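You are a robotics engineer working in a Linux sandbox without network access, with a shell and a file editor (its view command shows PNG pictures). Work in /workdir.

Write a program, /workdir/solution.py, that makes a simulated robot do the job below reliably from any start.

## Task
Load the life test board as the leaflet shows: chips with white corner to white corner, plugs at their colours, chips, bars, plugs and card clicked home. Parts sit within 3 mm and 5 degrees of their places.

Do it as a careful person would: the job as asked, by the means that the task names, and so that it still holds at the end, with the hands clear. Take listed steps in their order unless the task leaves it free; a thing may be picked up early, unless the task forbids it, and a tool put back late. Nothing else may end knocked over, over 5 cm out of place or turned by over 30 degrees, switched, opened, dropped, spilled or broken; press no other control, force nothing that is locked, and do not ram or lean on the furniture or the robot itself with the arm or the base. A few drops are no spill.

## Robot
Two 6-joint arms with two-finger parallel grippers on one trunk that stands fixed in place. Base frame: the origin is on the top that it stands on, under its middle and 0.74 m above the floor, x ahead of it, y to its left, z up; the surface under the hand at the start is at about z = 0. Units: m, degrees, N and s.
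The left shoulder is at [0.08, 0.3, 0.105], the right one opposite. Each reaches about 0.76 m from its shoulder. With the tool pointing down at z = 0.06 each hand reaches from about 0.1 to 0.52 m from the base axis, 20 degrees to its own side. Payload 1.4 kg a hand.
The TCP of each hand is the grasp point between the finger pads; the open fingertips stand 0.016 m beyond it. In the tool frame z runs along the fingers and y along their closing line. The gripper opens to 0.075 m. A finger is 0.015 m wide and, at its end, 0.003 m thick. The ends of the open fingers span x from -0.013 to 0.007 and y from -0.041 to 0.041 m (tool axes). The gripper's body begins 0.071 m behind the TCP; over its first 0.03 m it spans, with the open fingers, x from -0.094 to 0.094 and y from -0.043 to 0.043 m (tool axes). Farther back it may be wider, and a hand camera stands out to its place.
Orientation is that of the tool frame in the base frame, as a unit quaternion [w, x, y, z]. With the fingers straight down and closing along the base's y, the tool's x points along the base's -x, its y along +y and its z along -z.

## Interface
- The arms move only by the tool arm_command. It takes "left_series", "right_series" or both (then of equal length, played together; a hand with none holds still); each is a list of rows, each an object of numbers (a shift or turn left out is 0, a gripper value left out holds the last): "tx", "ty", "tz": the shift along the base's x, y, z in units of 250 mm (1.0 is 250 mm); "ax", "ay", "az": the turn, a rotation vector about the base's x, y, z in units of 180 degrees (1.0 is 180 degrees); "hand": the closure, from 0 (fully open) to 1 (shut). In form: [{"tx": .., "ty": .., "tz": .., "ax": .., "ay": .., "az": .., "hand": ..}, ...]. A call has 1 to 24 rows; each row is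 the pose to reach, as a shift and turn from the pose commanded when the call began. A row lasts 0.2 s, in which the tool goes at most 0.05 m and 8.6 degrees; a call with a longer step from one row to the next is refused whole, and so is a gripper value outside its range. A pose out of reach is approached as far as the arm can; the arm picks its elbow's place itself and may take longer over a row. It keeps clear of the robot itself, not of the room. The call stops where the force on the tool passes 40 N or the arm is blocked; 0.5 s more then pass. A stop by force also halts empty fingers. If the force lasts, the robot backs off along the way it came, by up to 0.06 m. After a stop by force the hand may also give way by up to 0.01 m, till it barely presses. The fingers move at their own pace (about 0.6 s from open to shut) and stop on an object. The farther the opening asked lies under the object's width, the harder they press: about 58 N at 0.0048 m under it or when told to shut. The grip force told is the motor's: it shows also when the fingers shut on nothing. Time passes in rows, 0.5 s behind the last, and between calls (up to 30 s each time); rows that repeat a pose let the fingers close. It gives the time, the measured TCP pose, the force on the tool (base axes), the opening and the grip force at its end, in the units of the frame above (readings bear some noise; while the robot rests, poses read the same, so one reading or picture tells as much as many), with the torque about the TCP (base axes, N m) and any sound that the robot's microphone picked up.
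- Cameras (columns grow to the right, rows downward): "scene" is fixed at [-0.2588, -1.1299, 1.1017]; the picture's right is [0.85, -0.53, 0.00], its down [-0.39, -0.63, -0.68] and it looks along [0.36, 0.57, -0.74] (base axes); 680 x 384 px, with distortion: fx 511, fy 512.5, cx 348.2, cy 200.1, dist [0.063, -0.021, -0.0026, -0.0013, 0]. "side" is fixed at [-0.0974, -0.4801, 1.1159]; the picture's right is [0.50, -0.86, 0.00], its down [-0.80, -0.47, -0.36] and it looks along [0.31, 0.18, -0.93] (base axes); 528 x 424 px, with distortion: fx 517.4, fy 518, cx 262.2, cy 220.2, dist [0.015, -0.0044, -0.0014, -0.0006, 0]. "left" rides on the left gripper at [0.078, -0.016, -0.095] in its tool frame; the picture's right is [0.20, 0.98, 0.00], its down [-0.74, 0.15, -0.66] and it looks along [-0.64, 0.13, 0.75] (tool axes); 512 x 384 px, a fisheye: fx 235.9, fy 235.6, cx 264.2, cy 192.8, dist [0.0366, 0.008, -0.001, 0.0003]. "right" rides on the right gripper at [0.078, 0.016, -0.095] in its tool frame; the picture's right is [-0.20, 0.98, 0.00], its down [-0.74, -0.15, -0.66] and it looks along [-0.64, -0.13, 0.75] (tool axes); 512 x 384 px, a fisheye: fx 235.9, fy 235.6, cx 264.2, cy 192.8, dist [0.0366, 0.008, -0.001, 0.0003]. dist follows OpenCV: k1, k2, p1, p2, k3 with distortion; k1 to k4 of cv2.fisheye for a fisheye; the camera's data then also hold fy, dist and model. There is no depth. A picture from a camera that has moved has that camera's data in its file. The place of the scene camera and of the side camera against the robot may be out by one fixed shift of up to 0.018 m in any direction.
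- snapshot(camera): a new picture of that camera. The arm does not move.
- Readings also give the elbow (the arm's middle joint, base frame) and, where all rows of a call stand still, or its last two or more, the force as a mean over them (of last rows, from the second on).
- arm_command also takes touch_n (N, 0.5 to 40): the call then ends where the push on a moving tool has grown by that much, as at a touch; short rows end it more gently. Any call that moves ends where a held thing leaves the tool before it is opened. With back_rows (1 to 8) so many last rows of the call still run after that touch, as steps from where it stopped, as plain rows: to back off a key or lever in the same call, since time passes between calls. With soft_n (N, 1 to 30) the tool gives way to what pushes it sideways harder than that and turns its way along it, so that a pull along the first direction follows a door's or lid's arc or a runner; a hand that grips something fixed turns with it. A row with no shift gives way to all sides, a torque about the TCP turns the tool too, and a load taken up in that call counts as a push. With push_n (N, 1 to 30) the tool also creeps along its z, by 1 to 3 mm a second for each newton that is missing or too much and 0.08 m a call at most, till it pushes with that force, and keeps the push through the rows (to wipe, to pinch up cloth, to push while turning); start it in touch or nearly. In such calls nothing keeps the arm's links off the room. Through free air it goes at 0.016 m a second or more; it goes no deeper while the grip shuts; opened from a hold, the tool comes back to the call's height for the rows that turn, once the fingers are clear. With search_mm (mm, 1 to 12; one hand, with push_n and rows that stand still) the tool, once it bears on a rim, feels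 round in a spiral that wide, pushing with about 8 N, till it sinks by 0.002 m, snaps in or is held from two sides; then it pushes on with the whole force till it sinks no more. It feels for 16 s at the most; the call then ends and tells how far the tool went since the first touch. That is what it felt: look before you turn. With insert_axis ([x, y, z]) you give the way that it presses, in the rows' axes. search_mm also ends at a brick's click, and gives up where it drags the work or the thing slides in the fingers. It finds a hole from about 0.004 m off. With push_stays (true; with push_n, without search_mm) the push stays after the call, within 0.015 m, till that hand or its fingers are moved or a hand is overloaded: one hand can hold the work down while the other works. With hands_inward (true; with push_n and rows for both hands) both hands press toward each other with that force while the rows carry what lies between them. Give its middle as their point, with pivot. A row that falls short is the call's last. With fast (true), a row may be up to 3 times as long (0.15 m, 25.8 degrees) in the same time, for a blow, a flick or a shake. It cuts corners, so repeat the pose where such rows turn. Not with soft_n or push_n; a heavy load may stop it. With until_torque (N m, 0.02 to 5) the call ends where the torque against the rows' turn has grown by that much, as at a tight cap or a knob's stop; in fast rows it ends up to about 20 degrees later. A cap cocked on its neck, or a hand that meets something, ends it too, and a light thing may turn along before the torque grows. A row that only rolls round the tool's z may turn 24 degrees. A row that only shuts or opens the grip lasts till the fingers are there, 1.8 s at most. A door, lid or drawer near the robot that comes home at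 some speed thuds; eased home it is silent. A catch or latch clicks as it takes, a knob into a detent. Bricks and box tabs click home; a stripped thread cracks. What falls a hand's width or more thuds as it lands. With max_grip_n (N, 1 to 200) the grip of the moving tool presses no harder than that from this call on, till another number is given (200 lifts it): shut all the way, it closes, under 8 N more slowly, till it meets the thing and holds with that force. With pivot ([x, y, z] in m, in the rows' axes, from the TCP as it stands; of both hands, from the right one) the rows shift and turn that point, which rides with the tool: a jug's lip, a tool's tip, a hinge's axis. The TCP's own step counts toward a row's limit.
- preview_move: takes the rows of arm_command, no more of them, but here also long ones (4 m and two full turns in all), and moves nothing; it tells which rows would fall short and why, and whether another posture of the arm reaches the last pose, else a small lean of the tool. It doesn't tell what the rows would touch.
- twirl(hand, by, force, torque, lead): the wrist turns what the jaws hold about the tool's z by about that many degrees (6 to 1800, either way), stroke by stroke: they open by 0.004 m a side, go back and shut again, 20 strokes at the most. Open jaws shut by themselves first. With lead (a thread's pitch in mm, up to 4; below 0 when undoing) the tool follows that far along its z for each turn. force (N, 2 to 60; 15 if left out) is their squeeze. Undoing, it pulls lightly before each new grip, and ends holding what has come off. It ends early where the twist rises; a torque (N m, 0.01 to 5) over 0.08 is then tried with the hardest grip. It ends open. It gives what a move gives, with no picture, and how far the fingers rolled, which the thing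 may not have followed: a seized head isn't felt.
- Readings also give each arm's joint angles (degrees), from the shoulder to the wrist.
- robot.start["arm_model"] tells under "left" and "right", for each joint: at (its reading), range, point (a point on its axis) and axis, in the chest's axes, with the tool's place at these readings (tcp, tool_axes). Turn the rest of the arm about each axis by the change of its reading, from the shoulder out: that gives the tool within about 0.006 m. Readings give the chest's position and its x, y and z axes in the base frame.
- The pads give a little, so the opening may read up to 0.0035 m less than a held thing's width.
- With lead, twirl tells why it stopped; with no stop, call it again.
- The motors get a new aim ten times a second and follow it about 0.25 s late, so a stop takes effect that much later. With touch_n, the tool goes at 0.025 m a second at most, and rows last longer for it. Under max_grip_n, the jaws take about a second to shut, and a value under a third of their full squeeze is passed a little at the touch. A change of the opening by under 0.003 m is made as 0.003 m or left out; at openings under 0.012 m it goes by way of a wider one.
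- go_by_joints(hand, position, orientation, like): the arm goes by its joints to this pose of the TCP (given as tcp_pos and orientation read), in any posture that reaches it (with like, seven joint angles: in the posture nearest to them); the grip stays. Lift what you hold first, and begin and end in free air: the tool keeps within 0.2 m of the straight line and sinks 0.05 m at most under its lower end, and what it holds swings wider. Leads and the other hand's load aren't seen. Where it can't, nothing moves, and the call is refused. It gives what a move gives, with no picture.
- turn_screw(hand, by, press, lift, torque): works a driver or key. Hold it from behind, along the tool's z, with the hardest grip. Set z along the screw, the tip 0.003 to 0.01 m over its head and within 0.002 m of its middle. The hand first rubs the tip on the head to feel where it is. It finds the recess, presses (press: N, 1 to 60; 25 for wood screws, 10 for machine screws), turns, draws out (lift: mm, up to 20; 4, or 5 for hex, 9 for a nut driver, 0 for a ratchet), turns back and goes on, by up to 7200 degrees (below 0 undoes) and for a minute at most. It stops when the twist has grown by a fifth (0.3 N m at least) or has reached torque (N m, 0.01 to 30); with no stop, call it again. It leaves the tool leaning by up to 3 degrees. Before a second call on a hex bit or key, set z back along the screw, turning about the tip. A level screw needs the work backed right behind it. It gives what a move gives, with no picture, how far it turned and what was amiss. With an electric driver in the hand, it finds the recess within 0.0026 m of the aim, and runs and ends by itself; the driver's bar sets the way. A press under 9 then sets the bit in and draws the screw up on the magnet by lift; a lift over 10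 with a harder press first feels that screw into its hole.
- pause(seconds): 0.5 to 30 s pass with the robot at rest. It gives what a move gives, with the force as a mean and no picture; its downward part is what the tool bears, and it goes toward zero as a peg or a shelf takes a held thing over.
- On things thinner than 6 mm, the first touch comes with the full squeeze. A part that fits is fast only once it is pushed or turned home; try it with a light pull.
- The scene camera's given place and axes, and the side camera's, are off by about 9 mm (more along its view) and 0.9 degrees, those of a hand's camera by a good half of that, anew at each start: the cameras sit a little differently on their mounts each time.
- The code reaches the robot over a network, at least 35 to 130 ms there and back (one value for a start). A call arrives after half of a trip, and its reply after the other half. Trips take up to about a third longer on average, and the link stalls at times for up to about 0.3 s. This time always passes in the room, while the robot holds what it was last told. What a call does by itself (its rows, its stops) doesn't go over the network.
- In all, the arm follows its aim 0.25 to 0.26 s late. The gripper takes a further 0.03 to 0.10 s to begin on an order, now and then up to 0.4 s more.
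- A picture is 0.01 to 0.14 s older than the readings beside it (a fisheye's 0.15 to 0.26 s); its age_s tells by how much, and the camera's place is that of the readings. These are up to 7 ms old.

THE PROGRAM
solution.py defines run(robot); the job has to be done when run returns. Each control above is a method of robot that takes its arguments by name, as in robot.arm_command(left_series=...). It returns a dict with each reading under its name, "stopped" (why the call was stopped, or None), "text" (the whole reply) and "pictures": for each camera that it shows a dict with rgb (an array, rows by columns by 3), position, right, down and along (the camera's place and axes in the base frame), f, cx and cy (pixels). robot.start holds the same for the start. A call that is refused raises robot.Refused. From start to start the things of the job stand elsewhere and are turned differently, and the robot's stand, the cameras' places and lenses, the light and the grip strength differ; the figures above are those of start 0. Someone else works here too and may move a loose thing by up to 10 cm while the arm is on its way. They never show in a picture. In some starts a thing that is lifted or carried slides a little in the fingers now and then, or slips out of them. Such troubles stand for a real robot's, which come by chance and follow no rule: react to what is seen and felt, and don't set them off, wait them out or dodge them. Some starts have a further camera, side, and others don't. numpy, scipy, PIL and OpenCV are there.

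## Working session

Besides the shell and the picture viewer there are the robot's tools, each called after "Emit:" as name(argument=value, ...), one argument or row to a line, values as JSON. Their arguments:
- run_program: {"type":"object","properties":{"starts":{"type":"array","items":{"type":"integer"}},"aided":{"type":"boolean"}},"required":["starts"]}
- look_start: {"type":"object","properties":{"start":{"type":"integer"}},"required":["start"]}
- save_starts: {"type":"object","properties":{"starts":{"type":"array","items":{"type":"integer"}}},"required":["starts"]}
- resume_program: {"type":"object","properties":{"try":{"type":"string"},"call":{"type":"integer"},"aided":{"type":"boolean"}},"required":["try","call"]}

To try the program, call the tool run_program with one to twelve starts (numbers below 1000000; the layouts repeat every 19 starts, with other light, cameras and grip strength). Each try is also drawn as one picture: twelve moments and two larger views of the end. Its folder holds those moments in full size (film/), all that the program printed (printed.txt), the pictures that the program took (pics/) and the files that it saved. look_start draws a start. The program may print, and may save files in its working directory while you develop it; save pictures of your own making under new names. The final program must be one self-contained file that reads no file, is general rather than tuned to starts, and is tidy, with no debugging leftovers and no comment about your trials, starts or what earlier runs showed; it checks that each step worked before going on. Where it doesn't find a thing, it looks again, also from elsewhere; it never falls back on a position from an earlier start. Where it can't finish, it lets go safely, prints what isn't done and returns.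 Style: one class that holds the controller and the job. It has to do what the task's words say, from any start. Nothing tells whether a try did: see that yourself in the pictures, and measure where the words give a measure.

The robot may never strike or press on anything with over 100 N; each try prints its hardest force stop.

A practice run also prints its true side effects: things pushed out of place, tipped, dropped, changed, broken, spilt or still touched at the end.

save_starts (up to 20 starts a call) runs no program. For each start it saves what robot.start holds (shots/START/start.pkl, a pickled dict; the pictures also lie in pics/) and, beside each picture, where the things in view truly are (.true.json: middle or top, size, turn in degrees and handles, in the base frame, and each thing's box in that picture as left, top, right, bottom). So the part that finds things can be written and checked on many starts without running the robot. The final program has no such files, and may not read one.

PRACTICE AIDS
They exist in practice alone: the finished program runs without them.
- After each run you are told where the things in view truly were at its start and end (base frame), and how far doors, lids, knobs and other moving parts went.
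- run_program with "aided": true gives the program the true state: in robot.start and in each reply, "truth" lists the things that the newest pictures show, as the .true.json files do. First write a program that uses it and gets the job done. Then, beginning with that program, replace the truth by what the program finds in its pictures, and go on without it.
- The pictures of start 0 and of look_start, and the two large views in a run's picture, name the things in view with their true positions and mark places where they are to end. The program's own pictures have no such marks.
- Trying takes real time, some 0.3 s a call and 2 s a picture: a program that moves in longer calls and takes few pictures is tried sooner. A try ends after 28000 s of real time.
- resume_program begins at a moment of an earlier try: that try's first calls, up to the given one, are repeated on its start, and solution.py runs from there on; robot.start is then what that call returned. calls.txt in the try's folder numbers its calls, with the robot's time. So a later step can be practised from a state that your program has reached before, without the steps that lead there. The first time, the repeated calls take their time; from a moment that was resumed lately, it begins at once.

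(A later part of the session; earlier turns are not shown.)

```bash
cd /workdir; cat src/a_* src/b_* src/c_*
```

```text
"""Loads the life test board: chips, heat sinks, clamp bars, load plugs and the pattern card.

Every part and the board have a shape model whose edges are fitted to the hand cameras' pictures. A part is
picked, regripped on the table if need be, lined up with its seat in the picture, felt in and pressed home.
Poses are 4 x 4 matrices in metres, angles are degrees, and shapes are given in millimetres.
"""
import re
from contextlib import suppress
from functools import lru_cache
from types import SimpleNamespace as Record

import cv2
import numpy as np
from scipy.optimize import least_squares, linear_sum_assignment
from scipy.sparse.csgraph import dijkstra
from scipy.spatial import ConvexHull
from scipy.spatial.transform import Rotation

MM = 0.001
DEG = np.pi / 180


# ---------------------------------------------------------------- poses, singly or in stacks

def pose(rotation=np.eye(3), position=(0, 0, 0)):
    m = np.zeros(np.broadcast_shapes(np.shape(rotation)[:-2], np.shape(position)[:-1]) + (4, 4))
    m[..., :3, :3], m[..., :3, 3], m[..., 3, 3] = rotation, position, 1
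    return m


def shift(x=0.0, y=0.0, z=0.0):
    return pose(position=np.stack(np.broadcast_arrays(x, y, z), -1))


def turn(axis, degrees):
    i, j = {"x": (1, 2), "y": (2, 0), "z": (0, 1)}[axis]
    angle = np.asarray(degrees) * DEG
    m = np.tile(np.eye(4), angle.shape + (1, 1))
    m[..., i, i] = m[..., j, j] = np.cos(angle)
    m[..., j, i], m[..., i, j] = np.sin(angle), -np.sin(angle)
    return m


def inverse(m):
    back = np.swapaxes(m[..., :3, :3], -1, -2)
    return pose(back, -(back @ m[..., :3, 3:])[..., 0])


def apply(m, points):
    """Points moved by a pose, or by each pose of a stack."""
    moved = np.asarray(points) @ np.swapaxes(m[..., :3, :3], -1, -2)
    return moved + (m[..., None, :3, 3] if np.ndim(points) > 1 else m[..., :3, 3])


def unit(v):
    return v / (np.linalg.norm(v, axis=-1, keepdims=True) + 1e-12)


def from_twist(twist):
    """A pose from a shift and a rotation vector."""
    twist = np.array(twist, float)
    return pose(Rotation.from_rotvec(twist[..., 3:]).as_matrix(), twist[..., :3])


def to_twist(m):
    return np.concatenate([m[..., :3, 3], Rotation.from_matrix(m[..., :3, :3]).as_rotvec()], -1)


def between(first, second, shares):
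    """Poses on the straight way from the first to the second."""
    return first @ from_twist(np.multiply.outer(shares, to_twist(inverse(first) @ second)))


def apart(first, second):
    """The distance and the angle between two poses."""
    twist = to_twist(inverse(first) @ second)
    return np.linalg.norm(twist[..., :3], axis=-1), np.linalg.norm(twist[..., 3:], axis=-1) / DEG


def spread(millimetres, degrees):
    """Standard deviations of a twist."""
    return np.r_[np.broadcast_to(millimetres, 3) * MM, np.broadcast_to(degrees, 3) * DEG]


def combinations(*ranges):
    """One array for each range, which together run through all their combinations."""
    return [values.ravel() for values in np.meshgrid(*ranges, indexing="ij")]


# ---------------------------------------------------------------- shapes made of convex solids

def loft(first, second, paint):
    """The solid between two outlines with as many corners each."""
    first, second = np.array(first) * MM, np.array(second) * MM
    corners = np.r_[first, second]
    edges = list(zip(second, np.roll(second, -1, 0)))
    if np.abs(second - first).max() > 0.2 * MM:
        edges += list(zip(first, np.roll(first, -1, 0))) + list(zip(first, second))
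    rim = np.vstack([np.linspace(a, b, 5) for a, b in edges])
    return Record(planes=np.unique(ConvexHull(corners).equations.round(8), axis=0), paint=paint, corners=corners,
                  edges=edges, rim=rim)


def prism(outline, bottom, top, paint):
    return loft(*([(x, y, z) for x, y in outline] for z in (bottom, top)), paint)


def box(x, y, width, depth, bottom, top, paint):
    outline = np.array([[-1, -1], [1, -1], [1, 1], [-1, 1]]) * (width / 2, depth / 2) + (x, y)
    return prism(outline, bottom, top, paint)


def disc(x, y, diameter, bottom, top, paint, sides=8):
    angles = (np.arange(sides) + 0.5) * 2 * np.pi / sides
    radius = diameter / (1 + np.cos(np.pi / sides))
    return prism(np.c_[x + radius * np.cos(angles), y + radius * np.sin(angles)], bottom, top, paint)


def corner_mark(x, y, size, height):
    return prism([[x, y], [x + size, y], [x, y + size]], height, height + 0.05, "white")


def walls(x, y, outer, inner, bottom, top, paint):
    """Four walls round a pocket."""
    thick = (np.array(outer) - inner) / 2
    away = (np.array(outer) + inner) / 4
    return [solid for s in (-1, 1) for solid in (
        box(x + s * away[0], y, thick[0], inner[1], bottom, top, paint),
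        box(x, y + s * away[1], outer[0], thick[1], bottom, top, paint))]


def shape(solids, spacing):
    """Solids joined for ray casting, with points every `spacing` millimetres along their edges."""
    points, tangents, owners = [np.zeros((0, 3))], [np.zeros((0, 3))], []
    for index, solid in enumerate(solids):
        for a, b in solid.edges if solid.paint != "hidden" else ():
            count = max(1, int(np.linalg.norm(b - a) / MM / spacing + 0.37))
            points.append(a + np.outer((np.arange(count) + 0.5) / count, b - a))
            tangents.append(np.tile(unit(b - a), (count, 1)))
            owners += [index] * count
    centres = np.array([(s.corners.min(0) + s.corners.max(0)) / 2 for s in solids])
    corners = np.vstack([s.corners for s in solids])
    return Record(solids=solids, points=np.vstack(points), tangents=np.vstack(tangents), owners=np.array(owners),
                  centres=centres, corners=corners, middle=(corners.min(0) + corners.max(0)) / 2,
                  radii=np.array([np.linalg.norm(s.corners - c, axis=1).max() for s, c in zip(solids, centres)]))


def skin(solids, spacing):
    """Points about `spacing` millimetres apart over the faces of solids."""
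    points = []
    for solid in solids:
        for a, b, c in solid.corners[ConvexHull(solid.corners).simplices]:
            count = int(max(np.linalg.norm(e) for e in (a - b, b - c, c - a)) / MM / spacing * 2) + 1
            u, v = (k / count for k in combinations(range(count + 1), range(count + 1)))
            points.append((a + np.outer(u, b - a) + np.outer(v, c - a))[u + v < 1.001])
    corners = np.vstack([solid.corners for solid in solids])
    points = np.vstack(points)
    first = np.unique(np.round(points / MM / spacing), axis=0, return_index=True)[1]
    return np.r_[np.unique(corners, axis=0), points[first]]


def cast(scene, rays):
    """What rays from the camera meet first. `scene` lists (shape, pose in the camera's frame)."""
    count = len(rays)
    hit = Record(depth=np.full(count, np.inf), item=np.full(count, -1), solid=np.full(count, -1),
                 paint=np.full(count, -1), normal=np.zeros((count, 3)))
    for item, (body, place) in enumerate(scene):
        origin, local = -place[:3, 3] @ place[:3, :3], rays @ place[:3, :3]
        towards = body.centres - origin
        near = (towards ** 2).sum(1) - np.maximum(local @ towards.T, 0) ** 2 < body.radii ** 2
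        for index in np.flatnonzero(near.any(0)):
            solid, chosen = body.solids[index], np.flatnonzero(near[:, index])
            slope = local[chosen] @ solid.planes[:, :3].T
            slope[np.abs(slope) < 1e-12] = 1e-12
            reach = -(solid.planes[:, :3] @ origin + solid.planes[:, 3]) / slope
            entering = np.where(slope < 0, reach, -np.inf)
            depth = entering.max(1)
            met = (depth > 0) & (depth < np.where(slope > 0, reach, np.inf).min(1)) & (depth < hit.depth[chosen])
            chosen = chosen[met]
            hit.depth[chosen], hit.item[chosen], hit.solid[chosen] = depth[met], item, index
            hit.paint[chosen] = PAINT_CODES[solid.paint]
            hit.normal[chosen] = solid.planes[entering[met].argmax(1), :3] @ place[:3, :3].T
    return hit


# ---------------------------------------------------------------- what the things look like

GAMMA = 2.0
# Each paint's tones (see `tone`) lie near a line from its lit to its shaded look. The last triple is the line's width.
PAINTS = {
    "table": [(0.05, 0, 0), (-0.5, 0, 0.02), (0.1, 0.022, 0.04)],
    "green": [(-0.25, -0.28, -0.15), (-0.85, -0.6, 0.15), (-1.7, -0.5, 0.3), (0.15, 0.09, 0.08)],
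    "metal": [(0.06, -0.12, -0.28), (-0.8, -0.03, -0.04), (0.1, 0.022, 0.035)],
    "brown": [(-0.5, 0.2, 0.09), (-1.55, 0.15, 0.4), (0.1, 0.055, 0.07)],
    "blue": [(-0.38, -0.58, -0.82), (-1.3, -0.6, -0.62), (0.15, 0.13, 0.11)],
    "dark": [(-0.92, -0.08, -0.18), (-1.9, -0.1, 0.13), (0.12, 0.05, 0.07)],
    "white": [(0.42, -0.085, -0.21), (-0.5, -0.033, -0.1), (0.09, 0.018, 0.035)],
    "red": [(-0.47, 0.9, -0.11), (-1.35, 0.8, 0.22), (0.12, 0.1, 0.07)],
    "yellow": [(-0.08, 0.1, 0.85), (-0.95, 0.17, 1.2), (0.12, 0.035, 0.18)],
    "orange": [(-0.22, 0.51, 0.5), (-1.15, 0.58, 0.9), (0.1, 0.055, 0.13)],
    "purple": [(-0.33, 0.07, -0.31), (-1.2, 0.05, -0.15), (0.1, 0.035, 0.06)],
    "paper": [(0.1, -0.07, -0.17), (-0.3, -0.05, -0.12), (0.1, 0.022, 0.04)],
}
PAINT_CODES = {name: code for code, name in enumerate(["hidden", "any", *PAINTS], -2)}

PCB = 17.6                      # the circuit board's face over the table
STATIONS = (-80, 0, 80)         # along the board
SOCKET_Y, PLUG_Y, LABEL_Y, SLOT_X, POST_Y, POST_TOP = 16, -51, -66, 134, 35, PCB + 55


def board_shape():
    solids = [box(0, 0, 318, 158, 0, PCB - 1.8, "metal"), box(0, 0, 308, 148, PCB - 1.8, PCB, "green")]
    for x in STATIONS:
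        solids += walls(x, SOCKET_Y, (51.6, 51.6), (35.2, 35.2), PCB, PCB + 9, "brown")
        solids += walls(x, PLUG_Y, (27.6, 15.8), (21.2, 9.2), PCB, PCB + 8, "dark")
        solids += [box(x, SOCKET_Y, 35.2, 35.2, PCB, PCB + 4.5, "brown"),
                   corner_mark(x - 25.8, SOCKET_Y - 25.8, 9.7, PCB + 9), corner_mark(x - 34, SOCKET_Y - 34, 15, PCB),
                   box(x, LABEL_Y, 30, 8, PCB, PCB + 0.05, "any")]
        solids += [disc(x, SOCKET_Y + y, 5.5, PCB, POST_TOP, "hidden") for y in (-POST_Y, POST_Y)]
    return shape(solids + walls(SLOT_X, SOCKET_Y, (13.6, 79.6), (3.2, 61.2), PCB, PCB + 10, "blue"), 3)


def finger_solids(sign, opening):
    """One finger in the tool's frame. Each section: z, back edge, gap, thickness at the front and at the back."""
    sections = [(16, -5.2, 0, 3, 3), (-11.2, -28.5, 0.6, 7.6, 4), (-49.3, -63, 3.4, 23.4, 8), (-60, -90, 3.4, 23.4, 8)]
    rings = [[(x, sign * (opening / 2 + y), z) for x, y in ((7.1, gap), (7.1, front), (edge, back), (edge, gap))]
             for z, edge, gap, front, back in sections]
    return [loft(upper, lower, paint) for lower, upper, paint in zip(rings, rings[1:], ("dark", "dark", "hidden"))]


@lru_cache(maxsize=None)
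def hand_shape(opening):
    """The gripper as its own camera sees it, at an opening in millimetres."""
    return shape(finger_solids(1, opening) + finger_solids(-1, opening) + [box(-42, 0, 100, 130, -130, -60, "hidden")], 2)


def grips(frame, width, depths, slides=(0,), tilt=56, flush=False):
    """Poses of the tool that close along a frame's y, with the fingertips one of `depths` beyond its origin.

    If `flush`, the lower corner of leaning fingertips goes no deeper than that.
    """
    back, pitch, depth, slide = combinations((0, 180), [p for p in np.arange(-16, 17) * 6.9 if abs(p) < tilt], depths, slides)
    lift = flush * 5.5 * np.abs(np.sin(pitch * DEG))
    tools = frame @ shift(slide * MM, 0, lift * MM) @ turn("z", back) @ turn("y", 180 - pitch) @ shift(-MM, 0, (depth - 16) * MM)
    return tools, np.full(len(tools), width), 0.15 * (max(depths) - depth) + np.abs(slide) / 30 + lift / 2


def across(height, roll=0):
    """The frame for grips across a part's x, from above or, with a roll, from a side or from below."""
    return shift(z=height * MM) @ turn("y", roll) @ turn("z", 90)


def tipped(corners, axis, degrees, lift):
    """The pose of a part that is tipped up about an edge of its foot and lifted."""
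    edge = corners[apply(turn(axis, degrees), corners)[:, 2].argmin()]
    return shift(*edge[:2], lift * MM) @ turn(axis, degrees) @ shift(*-edge)


def part_kind(name, paint, solids, rests, seats, ways_to_grip, mouth, falls, leans=(), dip=5, entry=0, looks=1.0,
              clicks=True, posts=False):
    """A kind of part: the paint it is known by, the ways it rests, its seats on the board and the ways to grip it.

    Its guides, a pocket or `posts`, take it `mouth` over its seat. It is tried there by aiming `dip` lower, and the
    fingers let it go down but for `entry`. A part with rounded edges `looks` a little smaller than it is.
    After a slip it may lie in one of the `falls`. Let go at one of the `leans`, it tips back onto its foot.
    """
    tools, widths, prices = (np.concatenate(values) for values in zip(*ways_to_grip))
    shown = shape([loft(*np.split(solid.corners / MM * looks, 2), solid.paint) for solid in solids], 1.5)
    leans = [tipped(shown.corners, axis, sign * degrees, lift) for axis, degrees, lift in leans for sign in (-1, 1)]
    return Record(name=name, paint=paint, shape=shown, skin=np.float32(skin(solids, 8)), rests=rests, falls=falls,
                  leans=np.array(leans), seats=[shift(x * MM, y * MM, (PCB + z) * MM) for x, y, z in seats],
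                  mouth=mouth * MM, dip=dip * MM, entry=entry * MM, twins=turn("z", [0] if name == "chip" else [0, 180]),
                  clicks=clicks, posts=posts, grips=tools, widths=widths, prices=prices)


def resting(lift, axis="x", degrees=0, middle=0):
    """A part's pose on a flat top: turned about a point `middle` over its foot, which comes to lie at `lift`."""
    return shift(z=lift * MM) @ turn(axis, degrees) @ shift(z=-middle * MM)


def post_holes(diameter, height):
    return [disc(0, y, diameter, height, height + 0.05, "any", 12) for y in (-POST_Y, POST_Y)]


def plug_kind(colour):
    return part_kind(colour + " plug", colour, [box(0, 0, 20, 8, 0, 8, "dark"), box(0, 0, 26, 14, 8, 28, colour)],
                     [resting(7, "x", 90, 18), resting(0), resting(4)], [(x, PLUG_Y, 0) for x in STATIONS],
                     [grips(across(21), 26, (0.5, 4, 8), tilt=112), grips(shift(z=21 * MM), 14, (0.5, 4, 8)),
                      *(grips(shift(z=14 * MM) @ turn("x", side), 28, (4,)) for side in (-90, 90)),
                      grips(across(17, 180), 26, (0,))],
                     mouth=8, falls=[resting(13, "y", 90, 18), resting(28, "x", 180)], dip=8, looks=0.98)


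BOARD = board_shape()
LEAFLET = shape([loft(*([(x, y + dy, z) for x, dy in ((-210, 0), (210, 0), (210, 3), (-210, 3))]
                        for y, z in ((-96, 0), (93, 265))), "paper")], 6)
CHIP = part_kind("chip", "yellow", [box(0, 0, 34, 34, 0, 4.5, "hidden"), box(0, 0, 40, 40, 4.5, 8, "purple"),
                                    box(0, 0, 24, 24, 8, 9, "yellow"), corner_mark(-20, -20, 10.3, 8)],
                 [resting(12), resting(0)], [(x, SOCKET_Y, 5.5) for x in STATIONS],
                 [grips(frame, 40, (2,), tilt=36, flush=True) for frame in across(6) @ turn("z", [0, 90])]
                 + [grips(frame, 40, (1.3,), (-10, 10), flush=True) for frame in across(6, 180) @ turn("z", [0, 90])],
                 mouth=3.5, falls=[resting(9, "x", 180)], leans=[("x", 77, 14), ("y", 77, 14)], entry=2.7, looks=0.992)
SINK = part_kind("heat sink", "blue", [box(0, 0, 44, 86, 0, 5, "blue"), *post_holes(6.8, 5),
                                       *(box(x, 0, 2, 52, 5, 26, "blue") for x in range(-21, 22, 6))],
                 [resting(0)], [(x, SOCKET_Y, 14.5) for x in STATIONS],
                 [grips(across(16), 44, (8, -3), (0, -11, 11, -20, 20)), grips(across(10, 180), 44, (3,)),
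                  *(grips(across(13, side), 26, (-8,)) for side in (-90, 90))],
                 mouth=40.5, falls=[resting(26, "x", 180), resting(22, "y", 90, 13)], leans=[("x", 70, 3), ("y", 50, 2)],
                 clicks=False, posts=True)
BAR = part_kind("clamp bar", "orange", [box(0, 0, 16, 86, 0, 11, "orange"), *post_holes(6.6, 11)],
                [resting(0)], [(x, SOCKET_Y, 40) for x in STATIONS],
                [grips(across(7), 16, (4, 1.5), (0, -14, 14, -26, 26)),
                 *(grips(across(5.5, side), 11, (1,), (0, -20, 20)) for side in (-90, 90))],
                mouth=15, falls=[resting(8, "y", 90, 5.5)], leans=[("y", 38, 8)], posts=True)
PLUGS = [plug_kind(colour) for colour in ("white", "yellow", "red")]
CARD = part_kind("pattern card", "white", [box(0, 0, 2, 60, 0, 43, "green"), box(0, 0, 12, 44, 44, 56, "white"),
                                           box(0, 0, 9, 38, 19, 34.5, "dark")],
                 [resting(4)], [(SLOT_X, SOCKET_Y, 0)], [grips(shift(z=50 * MM), 44, (2,), flush=True)],
                 mouth=10, falls=[resting(5, "y", 86.6, 28)], dip=8)
KINDS = [CHIP, SINK, BAR, *PLUGS, CARD]


def is_plug(kind):
    return kind.name.endswith("plug")


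def is_upright(part):
    return part.place[2, 2] > 0.9


def middle_of(part):
    return apply(part.place, part.kind.shape.middle)


def foot_height(kind, offset):
    """How high a part's foot stands over its seat: its middle, or its highest corner if it leans."""
    corners = kind.shape.corners
    return max(offset[2, 3], apply(offset, corners[corners[:, 2] == 0])[:, 2].max() - 0.7 * MM)


def levelled(kind, resting_place, seen):
    """A resting pose, slid and turned on its level to where a part is seen."""
    change = seen @ inverse(resting_place)
    middle, goal = apply(resting_place, kind.shape.middle), apply(seen, kind.shape.middle)
    return shift(*goal[:2]) @ turn("z", np.arctan2(change[1, 0], change[0, 0]) / DEG) @ shift(*-middle[:2]) @ resting_place
```

```bash
cd /workdir; cat src/d_* src/e_*
```

```text
# ---------------------------------------------------------------- pictures

def project(view, points):
    """Pixels of points given in the camera's frame."""
    x, y, z = points[..., 0], points[..., 1], points[..., 2]
    k = view.dist
    if view.fisheye:
        radius = np.hypot(x, y) + 1e-12
        angle = np.arctan2(radius, z)
        a2 = angle * angle
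        scale = angle * (1 + a2 * (k[0] + a2 * (k[1] + a2 * (k[2] + a2 * k[3])))) / radius
        x, y = x * scale, y * scale
    else:
        x, y = x / np.maximum(z, 1e-3), y / np.maximum(z, 1e-3)
        r2 = np.minimum(x * x + y * y, 2.0)
        scale = 1 + r2 * (k[0] + r2 * (k[1] + r2 * k[4]))
        x, y = (x * scale + 2 * k[2] * x * y + k[3] * (r2 + 2 * x * x),
                y * scale + 2 * k[3] * x * y + k[2] * (r2 + 2 * y * y))
    return np.stack([x, y], -1) * view.focal + view.centre


def rays_of(view, pixels):
    """Unit rays in the camera's frame through pixels."""
    aim = flat = (np.asarray(pixels, float) - view.centre) / view.focal
    for _ in range(7):
        if view.fisheye:
            angle = np.linalg.norm(flat, axis=-1, keepdims=True)
            rays = np.concatenate([unit(flat) * np.sin(angle), np.cos(angle)], -1)
        else:
            rays = unit(np.concatenate([flat, np.ones_like(flat[..., :1])], -1))
        flat = flat + 0.9 * (aim - (project(view, rays) - view.centre) / view.focal)
    return rays


def sample(image, pixels, method=cv2.INTER_LINEAR):
    """Values of an image at pixels in an array of any shape; nothing outside it. Bytes count from 0 to 1."""
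    flat = pixels.reshape(-1, 2).astype(np.float32)
    padded = np.r_[flat, np.zeros((1024 - len(flat) % 1024, 2), np.float32)].reshape(-1, 1024, 2)
    values = cv2.remap(image, padded, None, method) / np.float32(255 if image.dtype == np.uint8 else 1)
    return values.reshape(-1, *image.shape[2:])[:len(flat)].reshape(*pixels.shape[:-1], *image.shape[2:])


def tone(rgb, table):
    """Brightness, red against green and green against blue, all relative to the table's colour."""
    r, g, b = np.moveaxis(np.log(rgb / table + 0.06) - np.log(1.06), -1, 0)
    return np.stack([(r + g + b) / 3, r - g, g - b], -1)


def make_view(picture, place):
    """A picture ready for use, taken by a camera at `place`: each pixel has a share of each paint."""
    rgb = picture["rgb"].astype(np.float32)
    view = Record(place=place, focal=np.array([picture["f"], picture.get("fy", picture["f"])]),
                  centre=np.array([picture["cx"], picture["cy"]]), fisheye=picture.get("model") == "fisheye",
                  dist=np.array(picture.get("dist", np.zeros(5))), blockers=[])
    grid = np.stack(np.meshgrid(np.arange(rgb.shape[1]), np.arange(rgb.shape[0])), -1)
    view.usable = np.ones(rgb.shape[:2], np.float32)
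    if view.fisheye:
        view.usable[np.linalg.norm(grid - view.centre, axis=-1) > 250] = 0
    view.usable[:2] = view.usable[-2:] = view.usable[:, :2] = view.usable[:, -2:] = 0
    smooth = cv2.GaussianBlur(rgb, (0, 0), 0.6)
    view.table = table_colour(view, smooth[::4, ::4], grid[::4, ::4])
    view.light = (rgb / np.float32(view.table[1])) ** GAMMA
    tones = tone(smooth, view.table).astype(np.float32)
    likeness = np.array([paint_likeness(tones, *np.float32(line)) for line in PAINTS.values()])
    view.shares = np.uint8(255.5 * (likeness / (likeness.max(0) + np.float32(0.005))) ** 2)
    view.bright = tones[..., 0] > 0.15
    return view


def paint_likeness(tones, *line):
    """Up to 1 for tones on a paint's line, which is twice as wide at its shaded end."""
    *line, width = line
    least = np.inf
    for first, second in zip(line, line[1:]):
        way, offset = (second - first) / width, (tones - first) / width
        along = offset @ way
        share = np.clip(along / (way @ way), 0, 1)
        gap = np.einsum("...i,...i", offset, offset) - share * (2 * along - share * (way @ way))
        least = np.minimum(least, gap / (1 + share) ** 2)
    return (1 + least / 6) ** np.float32(-4)


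def table_colour(view, rgb, pixels):
    """The commonest tan among the pixels that look at the work area."""
    rays = rays_of(view, pixels) @ view.place[:3, :3].T
    spots = view.place[:3, 3] - rays * (view.place[2, 3] / np.minimum(rays[..., 2:], -1e-3))
    tan = (np.abs(tone(rgb, np.array([1.14, 1, 0.65]) * rgb[..., 1:2] + 1e-3)[..., 1:]) < (0.12, 0.2)).all(-1)
    tan &= rgb[..., 1] > 55
    near = tan & (np.abs(spots[..., 0] - 0.25) < 0.25) & (np.abs(spots[..., 1]) < 0.7)
    colours = rgb[near if near.sum() > 100 else tan if tan.any() else ~tan]
    colour = np.median(colours, 0)
    for _ in range(3):
        close = (np.abs(tone(colours, colour)) < (0.2, 0.05, 0.08)).all(-1)
        colour = np.median(colours[close], 0) if close.any() else colour
    return colour


def open_share(view, paints):
    """Each pixel's share of some paints, where the fingers aren't in the way."""
    return view.shares[[PAINT_CODES[paint] for paint in paints]].sum(0, np.float32) * view.open / 255


def share_of(view, paints, pixels):
    """For each row of pixels, the share of that row's paint."""
    shares = np.zeros(pixels.shape[:-1], np.float32)
    for paint in np.unique(paints[paints >= 0]):
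        shares[paints == paint] = sample(view.shares[paint], pixels[paints == paint])
    return shares


def visible_edges(view, body, place, others, clear=2.0):
    """The edge points of a shape that show as a lone step in the picture, with the paint on each side."""
    points = apply(place, body.points)
    pixels = project(view, points)
    along = project(view, points + 1e-4 * body.tangents @ place[:3, :3].T) - pixels
    chosen = np.flatnonzero((sample(view.usable, pixels) > 0.99) & (np.linalg.norm(along, axis=1) > 0.01))
    across = unit(along[chosen])[:, ::-1] * (1, -1)
    probes = pixels[chosen, None] + across[:, None] * np.array([-clear, -0.25, 0.25, clear])[:, None]
    hit = cast([(body, place)] + others + view.blockers, rays_of(view, probes.reshape(-1, 2)))
    depth, item, solid, paint = (v.reshape(-1, 4) for v in (hit.depth, hit.item, hit.solid, hit.paint))
    normal = hit.normal.reshape(-1, 4, 3)
    alike = (paint[:, 1:] == paint[:, :-1]) & (np.abs(normal[:, 1:] - normal[:, :-1]).sum(-1) < 0.3)
    distance = np.linalg.norm(points[chosen], axis=1)
    own = (item[:, 1:3] == 0) & (solid[:, 1:3] == body.owners[chosen, None])
    good = (own & (np.abs(depth[:, 1:3] - distance[:, None]) < 0.015 * distance[:, None])).any(1)
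    good &= (depth[:, 1:3].min(1) > 0.985 * distance) & (paint != -2).all(1) & ~alike[:, 1]
    return Record(index=chosen[good], paints=paint[good][:, 1:3], lone=(alike[:, 0] & alike[:, 2])[good])


def find_edges(view, pixels, across, edges, reach):
    """How far each edge lies from its pixel along `across`, and how clearly it shows there."""
    steps = np.arange(-reach - 2.5, reach + 2.6, 0.5)
    line = pixels[:, None] + across[:, None] * steps[:, None]
    offsets = steps[5:-5]

    def sides(profile):
        means = (profile[:, :-3] + profile[:, 1:-2] + profile[:, 2:-1] + profile[:, 3:]) / 4
        return means[:, :len(offsets)], means[:, -len(offsets):]

    if reach > 2:
        first = sides(share_of(view, edges.paints[:, 0], line))
        second = sides(share_of(view, edges.paints[:, 1], line))
        known = np.maximum((edges.paints >= 0).sum(1, keepdims=True), 1)
        score = (first[0] - first[1] + second[1] - second[0]) / known
        best = (score * np.exp(-0.5 * (offsets / reach) ** 2)).argmax(1)
        return offsets[best], np.clip(score[np.arange(len(best)), best] - 0.15, 0, 0.5) * 2
    along = across[:, None, ::-1] * (1, -1)
    profile = sum(sample(view.light, line + k * along, cv2.INTER_CUBIC) for k in (-1, 0, 1)) / 3
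    slope = profile[:, 6:-4] - profile[:, 4:-6] + profile[:, 7:-3] - profile[:, 3:-7]
    strength = np.linalg.norm(slope, axis=-1)
    best = (strength[:, 1:-1] * np.exp(-0.125 * (offsets[1:-1] / reach) ** 2)).argmax(1) + 1
    before, peak, after = (strength[np.arange(len(best)), best + k] for k in (-1, 0, 1))
    found = offsets[best] + 0.25 * (after - before) / np.maximum(2 * peak - before - after, 1e-6)
    clear = (peak >= before) & (peak >= after) & edges.lone
    level = np.linalg.norm(profile[np.arange(len(best)), best + 5], axis=-1) + 0.01
    return np.where(clear, found, 0), clear * np.clip((peak / level ** (1 - 1 / GAMMA) / GAMMA - 0.06) / 0.25, 0, 1)


def fit(view, body, place, sigma, others=(), reaches=(8, 6, 4, 3, 2, 2, 1.5), prior=None):
    """The pose in the camera's frame that lays a shape's edges on the picture's.

    It starts at `place` and is drawn towards `prior`, of which `sigma` is the spread in the shape's axes.
    """
    prior = place if prior is None else prior
    edges, result = None, Record(place=place, matched=0.0, count=0, information=np.zeros((6, 6)))
    for step, reach in enumerate(reaches):
        if step % 2 == 0 or edges is None:
            edges = visible_edges(view, body, place, list(others))
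        if len(edges.index) < 8:
            return result
        local, tangents = body.points[edges.index], body.tangents[edges.index]
        pixels = project(view, apply(place, local))
        moved = np.stack([project(view, apply(place, local + 1e-5 * e)) - pixels for e in np.eye(3)], -1) / 1e-5
        across = unit(np.einsum("nij,nj->ni", moved, tangents))[:, ::-1] * (1, -1)
        offsets, weights = find_edges(view, pixels, across, edges, reach)
        slope = np.einsum("ni,nij->nj", across, moved)
        jacobian = np.c_[slope, np.cross(local, slope)]
        gap, twist = to_twist(inverse(place) @ prior), np.zeros(6)
        noise = 0.5 if reach <= 2 else 0.35 * reach
        for scale in (3, 2, 1.4, 1, 1):
            errors = offsets - jacobian @ twist
            robust = weights / (1 + (errors / (scale * noise)) ** 2) ** 2 / noise ** 2
            information = jacobian.T @ (jacobian * robust[:, None])
            twist = np.linalg.solve(information + np.diag(sigma ** -2.0),
                                    jacobian.T @ (robust * offsets) + gap / sigma ** 2)
        place = place @ from_twist(twist)
        agree = (np.abs(errors) < 0.8) & (weights > 0.1)
        telling = edges.lone & (edges.paints[:, 0] != edges.paints[:, 1])
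        result = Record(place=place, matched=agree[telling].mean() if telling.any() else 0.0, count=agree.sum(),
                        information=information, edges=edges, pixels=pixels + across * offsets[:, None],
                        across=across, weights=weights, errors=errors)
    return result


def surface_spots(view, body, place, others=(), limit=400):
    """Points on the seen faces of a shape with their paints, and points just outside its outline.

    White that doesn't face up is marked as shaded, since it may take on the table's colour.
    """
    pixels = project(view, apply(place, body.corners))
    low, high = pixels.min(0), pixels.max(0)
    rim = 0.12 * np.sqrt((high - low).prod()) + 1
    step = np.sqrt((high - low + 2 * rim).prod() / (2 * limit))
    grid = np.stack(np.meshgrid(*(np.arange(a - rim, b + rim, step) for a, b in zip(low, high))), -1)
    rays = rays_of(view, grid.reshape(-1, 2))
    hit = cast([(body, place)] + list(others), rays)
    inside = (hit.item == 0) & (hit.paint >= 0)
    size = 2 * int(round(rim / step)) + 1
    around = cv2.dilate(inside.reshape(grid.shape[:2]).astype(np.uint8), np.ones((size, size), np.uint8))
    outside = (around.ravel() > 0) & (hit.item < 0)
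    back, shaded = inverse(place), (hit.paint == PAINT_CODES["white"]) & (hit.normal @ view.place[2, :3] < 0.4)
    return Record(points=apply(back, rays[inside] * hit.depth[inside, None]), paints=hit.paint[inside], shaded=shaded[inside],
                  outside=apply(back, rays[outside] * np.linalg.norm(apply(place, body.corners.mean(0)))))


def camera_place(picture):
    axes = np.c_[picture["right"], picture["down"], picture["along"]]
    return pose(Rotation.from_matrix(axes).as_matrix(), picture["position"])


# ---------------------------------------------------------------- finding things

SURE, DOUBTFUL = 0.6, 0.42          # scores of a part's fit
NEIGHBOURS = np.array([[0, 0], [2, 0], [-2, 0], [0, 2], [0, -2]])


def outline_mask(view, scene, margin=0):
    """The pixels that shapes cover. `scene` lists (shape, pose in the camera's frame)."""
    mask = np.zeros(view.usable.shape, np.uint8)
    for body, place in scene:
        for solid in body.solids:
            pixels = np.clip(project(view, apply(place, solid.rim)), -2000, 2000)
            cv2.fillConvexPoly(mask, cv2.convexHull(pixels.round().astype(np.int32)), 1)
    return cv2.dilate(mask, np.ones((2 * margin + 1,) * 2, np.uint8)) > 0


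def ground_points(view, pixels, height):
    """Where the rays through pixels meet a level."""
    rays = rays_of(view, pixels) @ view.place[:3, :3].T
    return view.place[:3, 3] + rays * (height - view.place[2, 3]) / np.minimum(rays[..., 2:], -1e-3)


def paint_evidence(view, spots, places, alone=0.0):
    """For poses in the camera's frame: up to 1 if the picture shows the paints there, below 0 if it doesn't.

    `alone` is the weight of having only the table, a dark holder or the bare board round it.
    """
    if len(spots.paints) < 5 or len(spots.outside) < 5:
        return np.zeros(places.shape[:-2])

    def mean_share(paint, pixels):
        return sample(view.shares[paint], pixels) * sample(view.open, pixels)

    counts, score = np.bincount(spots.paints), 0
    for paint in np.flatnonzero(counts):
        pixels = project(view, apply(places, spots.points[spots.paints == paint]))
        evidence = mean_share(paint, pixels) - 0.5 * mean_share(PAINT_CODES["table"], pixels)
        evidence = np.maximum(evidence, np.where(spots.shaded[spots.paints == paint], 0.3, -1))
        score = score + evidence.mean(-1) * np.sqrt(counts[paint]) / np.sqrt(counts).sum()
    pixels = project(view, apply(places, spots.outside))
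    score = score - mean_share(counts.argmax(), pixels).mean(-1)
    if alone:
        plain = np.max([sample(view.shares[PAINT_CODES[name]], pixels) for name in ("table", "dark", "green")], axis=0)
        score = score - alone * (1 - plain).mean(-1)
    return score


def table_places():
    x, y, yaw = combinations(np.arange(-0.15, 0.8, 0.04), np.arange(-0.8, 0.8, 0.04), np.arange(0, 360, 15))
    return shift(x, y) @ turn("z", yaw)


def places_round(places, distance, degrees):
    x, y, yaw = combinations(*[np.linspace(-1, 1, 5)] * 3)
    return (places[..., None, :, :] @ shift(distance * x, distance * y) @ turn("z", degrees * yaw)).reshape(-1, 4, 4)


@lru_cache(maxsize=None)
def face_spots(name, count):
    """Spots on the face of the board or the leaflet."""
    body, slope = {"board": (BOARD, 0), "leaflet": (LEAFLET, 54.5)}[name]
    lens = Record(focal=np.ones(2) * 500, centre=np.zeros(2), dist=np.zeros(5), fisheye=False, place=DOWN)
    return surface_spots(lens, body, inverse(shift(*body.middle) @ turn("x", slope + 180) @ shift(z=-2)), limit=count)


def find_large(views, name, places):
    """The place near one of those given where pictures show the board or the leaflet, and how clearly."""
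    for count, keep, step in ((40, 20, 1), (150, 6, 0.3), (400, 1, 0)):
        scores = sum(paint_evidence(view, face_spots(name, count), np.float32(inverse(view.place) @ places))
                     for view in views)
        places = places_round(places[np.argsort(-scores)[:keep]], 0.025 * step, 8 * step)
    return places[0], scores.max()


def blobs(view, kind):
    """Where patches of a kind's paint lie that have about its size."""
    mask = (view.shares[PAINT_CODES[kind.paint]] > 127) & (view.open > 0) & (view.bright | (kind.paint != "white"))
    count, _, stats, middles = cv2.connectedComponentsWithStats(cv2.morphologyEx(np.uint8(mask), cv2.MORPH_CLOSE, None))
    painted = np.vstack([solid.corners for solid in kind.shape.solids if solid.paint == kind.paint])
    sizes, middle = np.sort(np.ptp(painted, axis=0)), painted.mean(0)
    for index in range(1, count):
        spot = ground_points(view, middles[index], apply(kind.rests[0], middle)[2])
        distance = np.linalg.norm(spot - view.place[:3, 3])
        area = stats[index, cv2.CC_STAT_AREA] * (distance / view.focal[0]) ** 2
        if stats[index, cv2.CC_STAT_AREA] > 12 and 0.2 < area / sizes[1:].prod() < 2.5:
            yield Record(pixel=middles[index], middle=middle, spot=spot, distance=distance)


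def find_part(view, kind, blob, rests):
    """The best pose of a resting part on a patch of its paint, in the base frame, and how well it fits."""
    x, y = (0.004 + blob.distance * 0.005) * np.array(combinations(*[np.linspace(-1, 1, 5)] * 2))
    back, fits = inverse(view.place), []
    for rest in rests:
        guesses = []
        for yaw in range(0, 180 if abs(rest[2, 2]) > 0.9 and len(kind.twins) > 1 else 360, 18):
            middle = apply(turn("z", yaw) @ rest, blob.middle)
            places = shift(x, y) @ shift(*ground_points(view, blob.pixel, middle[2]) - middle) @ turn("z", yaw) @ rest
            spots = surface_spots(view, kind.shape, back @ places[len(x) // 2], view.blockers, 150)
            scores = paint_evidence(view, spots, back @ places, 0.5)
            guesses.append((scores.max(), places[scores.argmax()]))
        guesses.sort(key=lambda guess: -guess[0])
        for score, place in guesses[:4]:
            if score > max(0.2, guesses[0][0] - 0.12):
                fits.append(fit_resting(view, kind, rest, place))
                fits[-1].score -= 0.06 * (rest is not rests[0])
    return max(fits, key=lambda found: found.score, default=None)


def fit_part(view, kind, place, sigma, others=(), alone=0.0, **terms):
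    """As `fit`, with a score for how well both the edges and the paints agree."""
    found = fit(view, kind.shape, place, sigma, others, **terms)
    spots = surface_spots(view, kind.shape, found.place, view.blockers, 600)
    found.evidence = float(paint_evidence(view, spots, found.place, alone))
    found.score = (found.evidence + found.matched) / 2
    return found


def fit_resting(view, kind, rest, place, reaches=(5, 4, 3, 2, 2, 1.5)):
    """Refines the pose of a part that rests on a level top."""
    upright = np.abs(place[2, :3]) > 0.7
    sigma = spread(np.where(upright, 1.5, 8), np.where(upright, 12, 1))
    found = fit_part(view, kind, inverse(view.place) @ place, sigma, alone=0.5, reaches=reaches)
    found.seen = view.place @ found.place
    found.place = levelled(kind, rest, found.seen)
    return found


def refit(view, part, place):
    """The best fit of a resting part near where it is thought to be, for a camera that may be higher or lower than told."""
    kind, back, middle = part.kind, inverse(view.place), shift(*apply(place, part.kind.shape.middle))
    heights = np.array([0, -4, 4, -8, 8])[:, None]
    places = shift(z=heights * MM) @ places_round(middle, 0.008, 10) @ inverse(middle) @ place
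    scores = paint_evidence(view, surface_spots(view, kind.shape, back @ place, view.blockers, 300), back @ places)
    best = np.unravel_index((scores - 0.008 * np.abs(heights)).argmax(), scores.shape)
    return fit_resting(view, kind, part.place, places[best], (7, 5, 4, 3, 2, 2, 1.5))


def in_plain_sight(view, part):
    """Whether a picture from near by has a clear view of where a part is thought to be."""
    points = apply(inverse(view.place) @ part.place, part.kind.skin)
    return np.linalg.norm(points[0]) < 0.3 and sample(view.open, project(view, points)).mean() > 0.6
```

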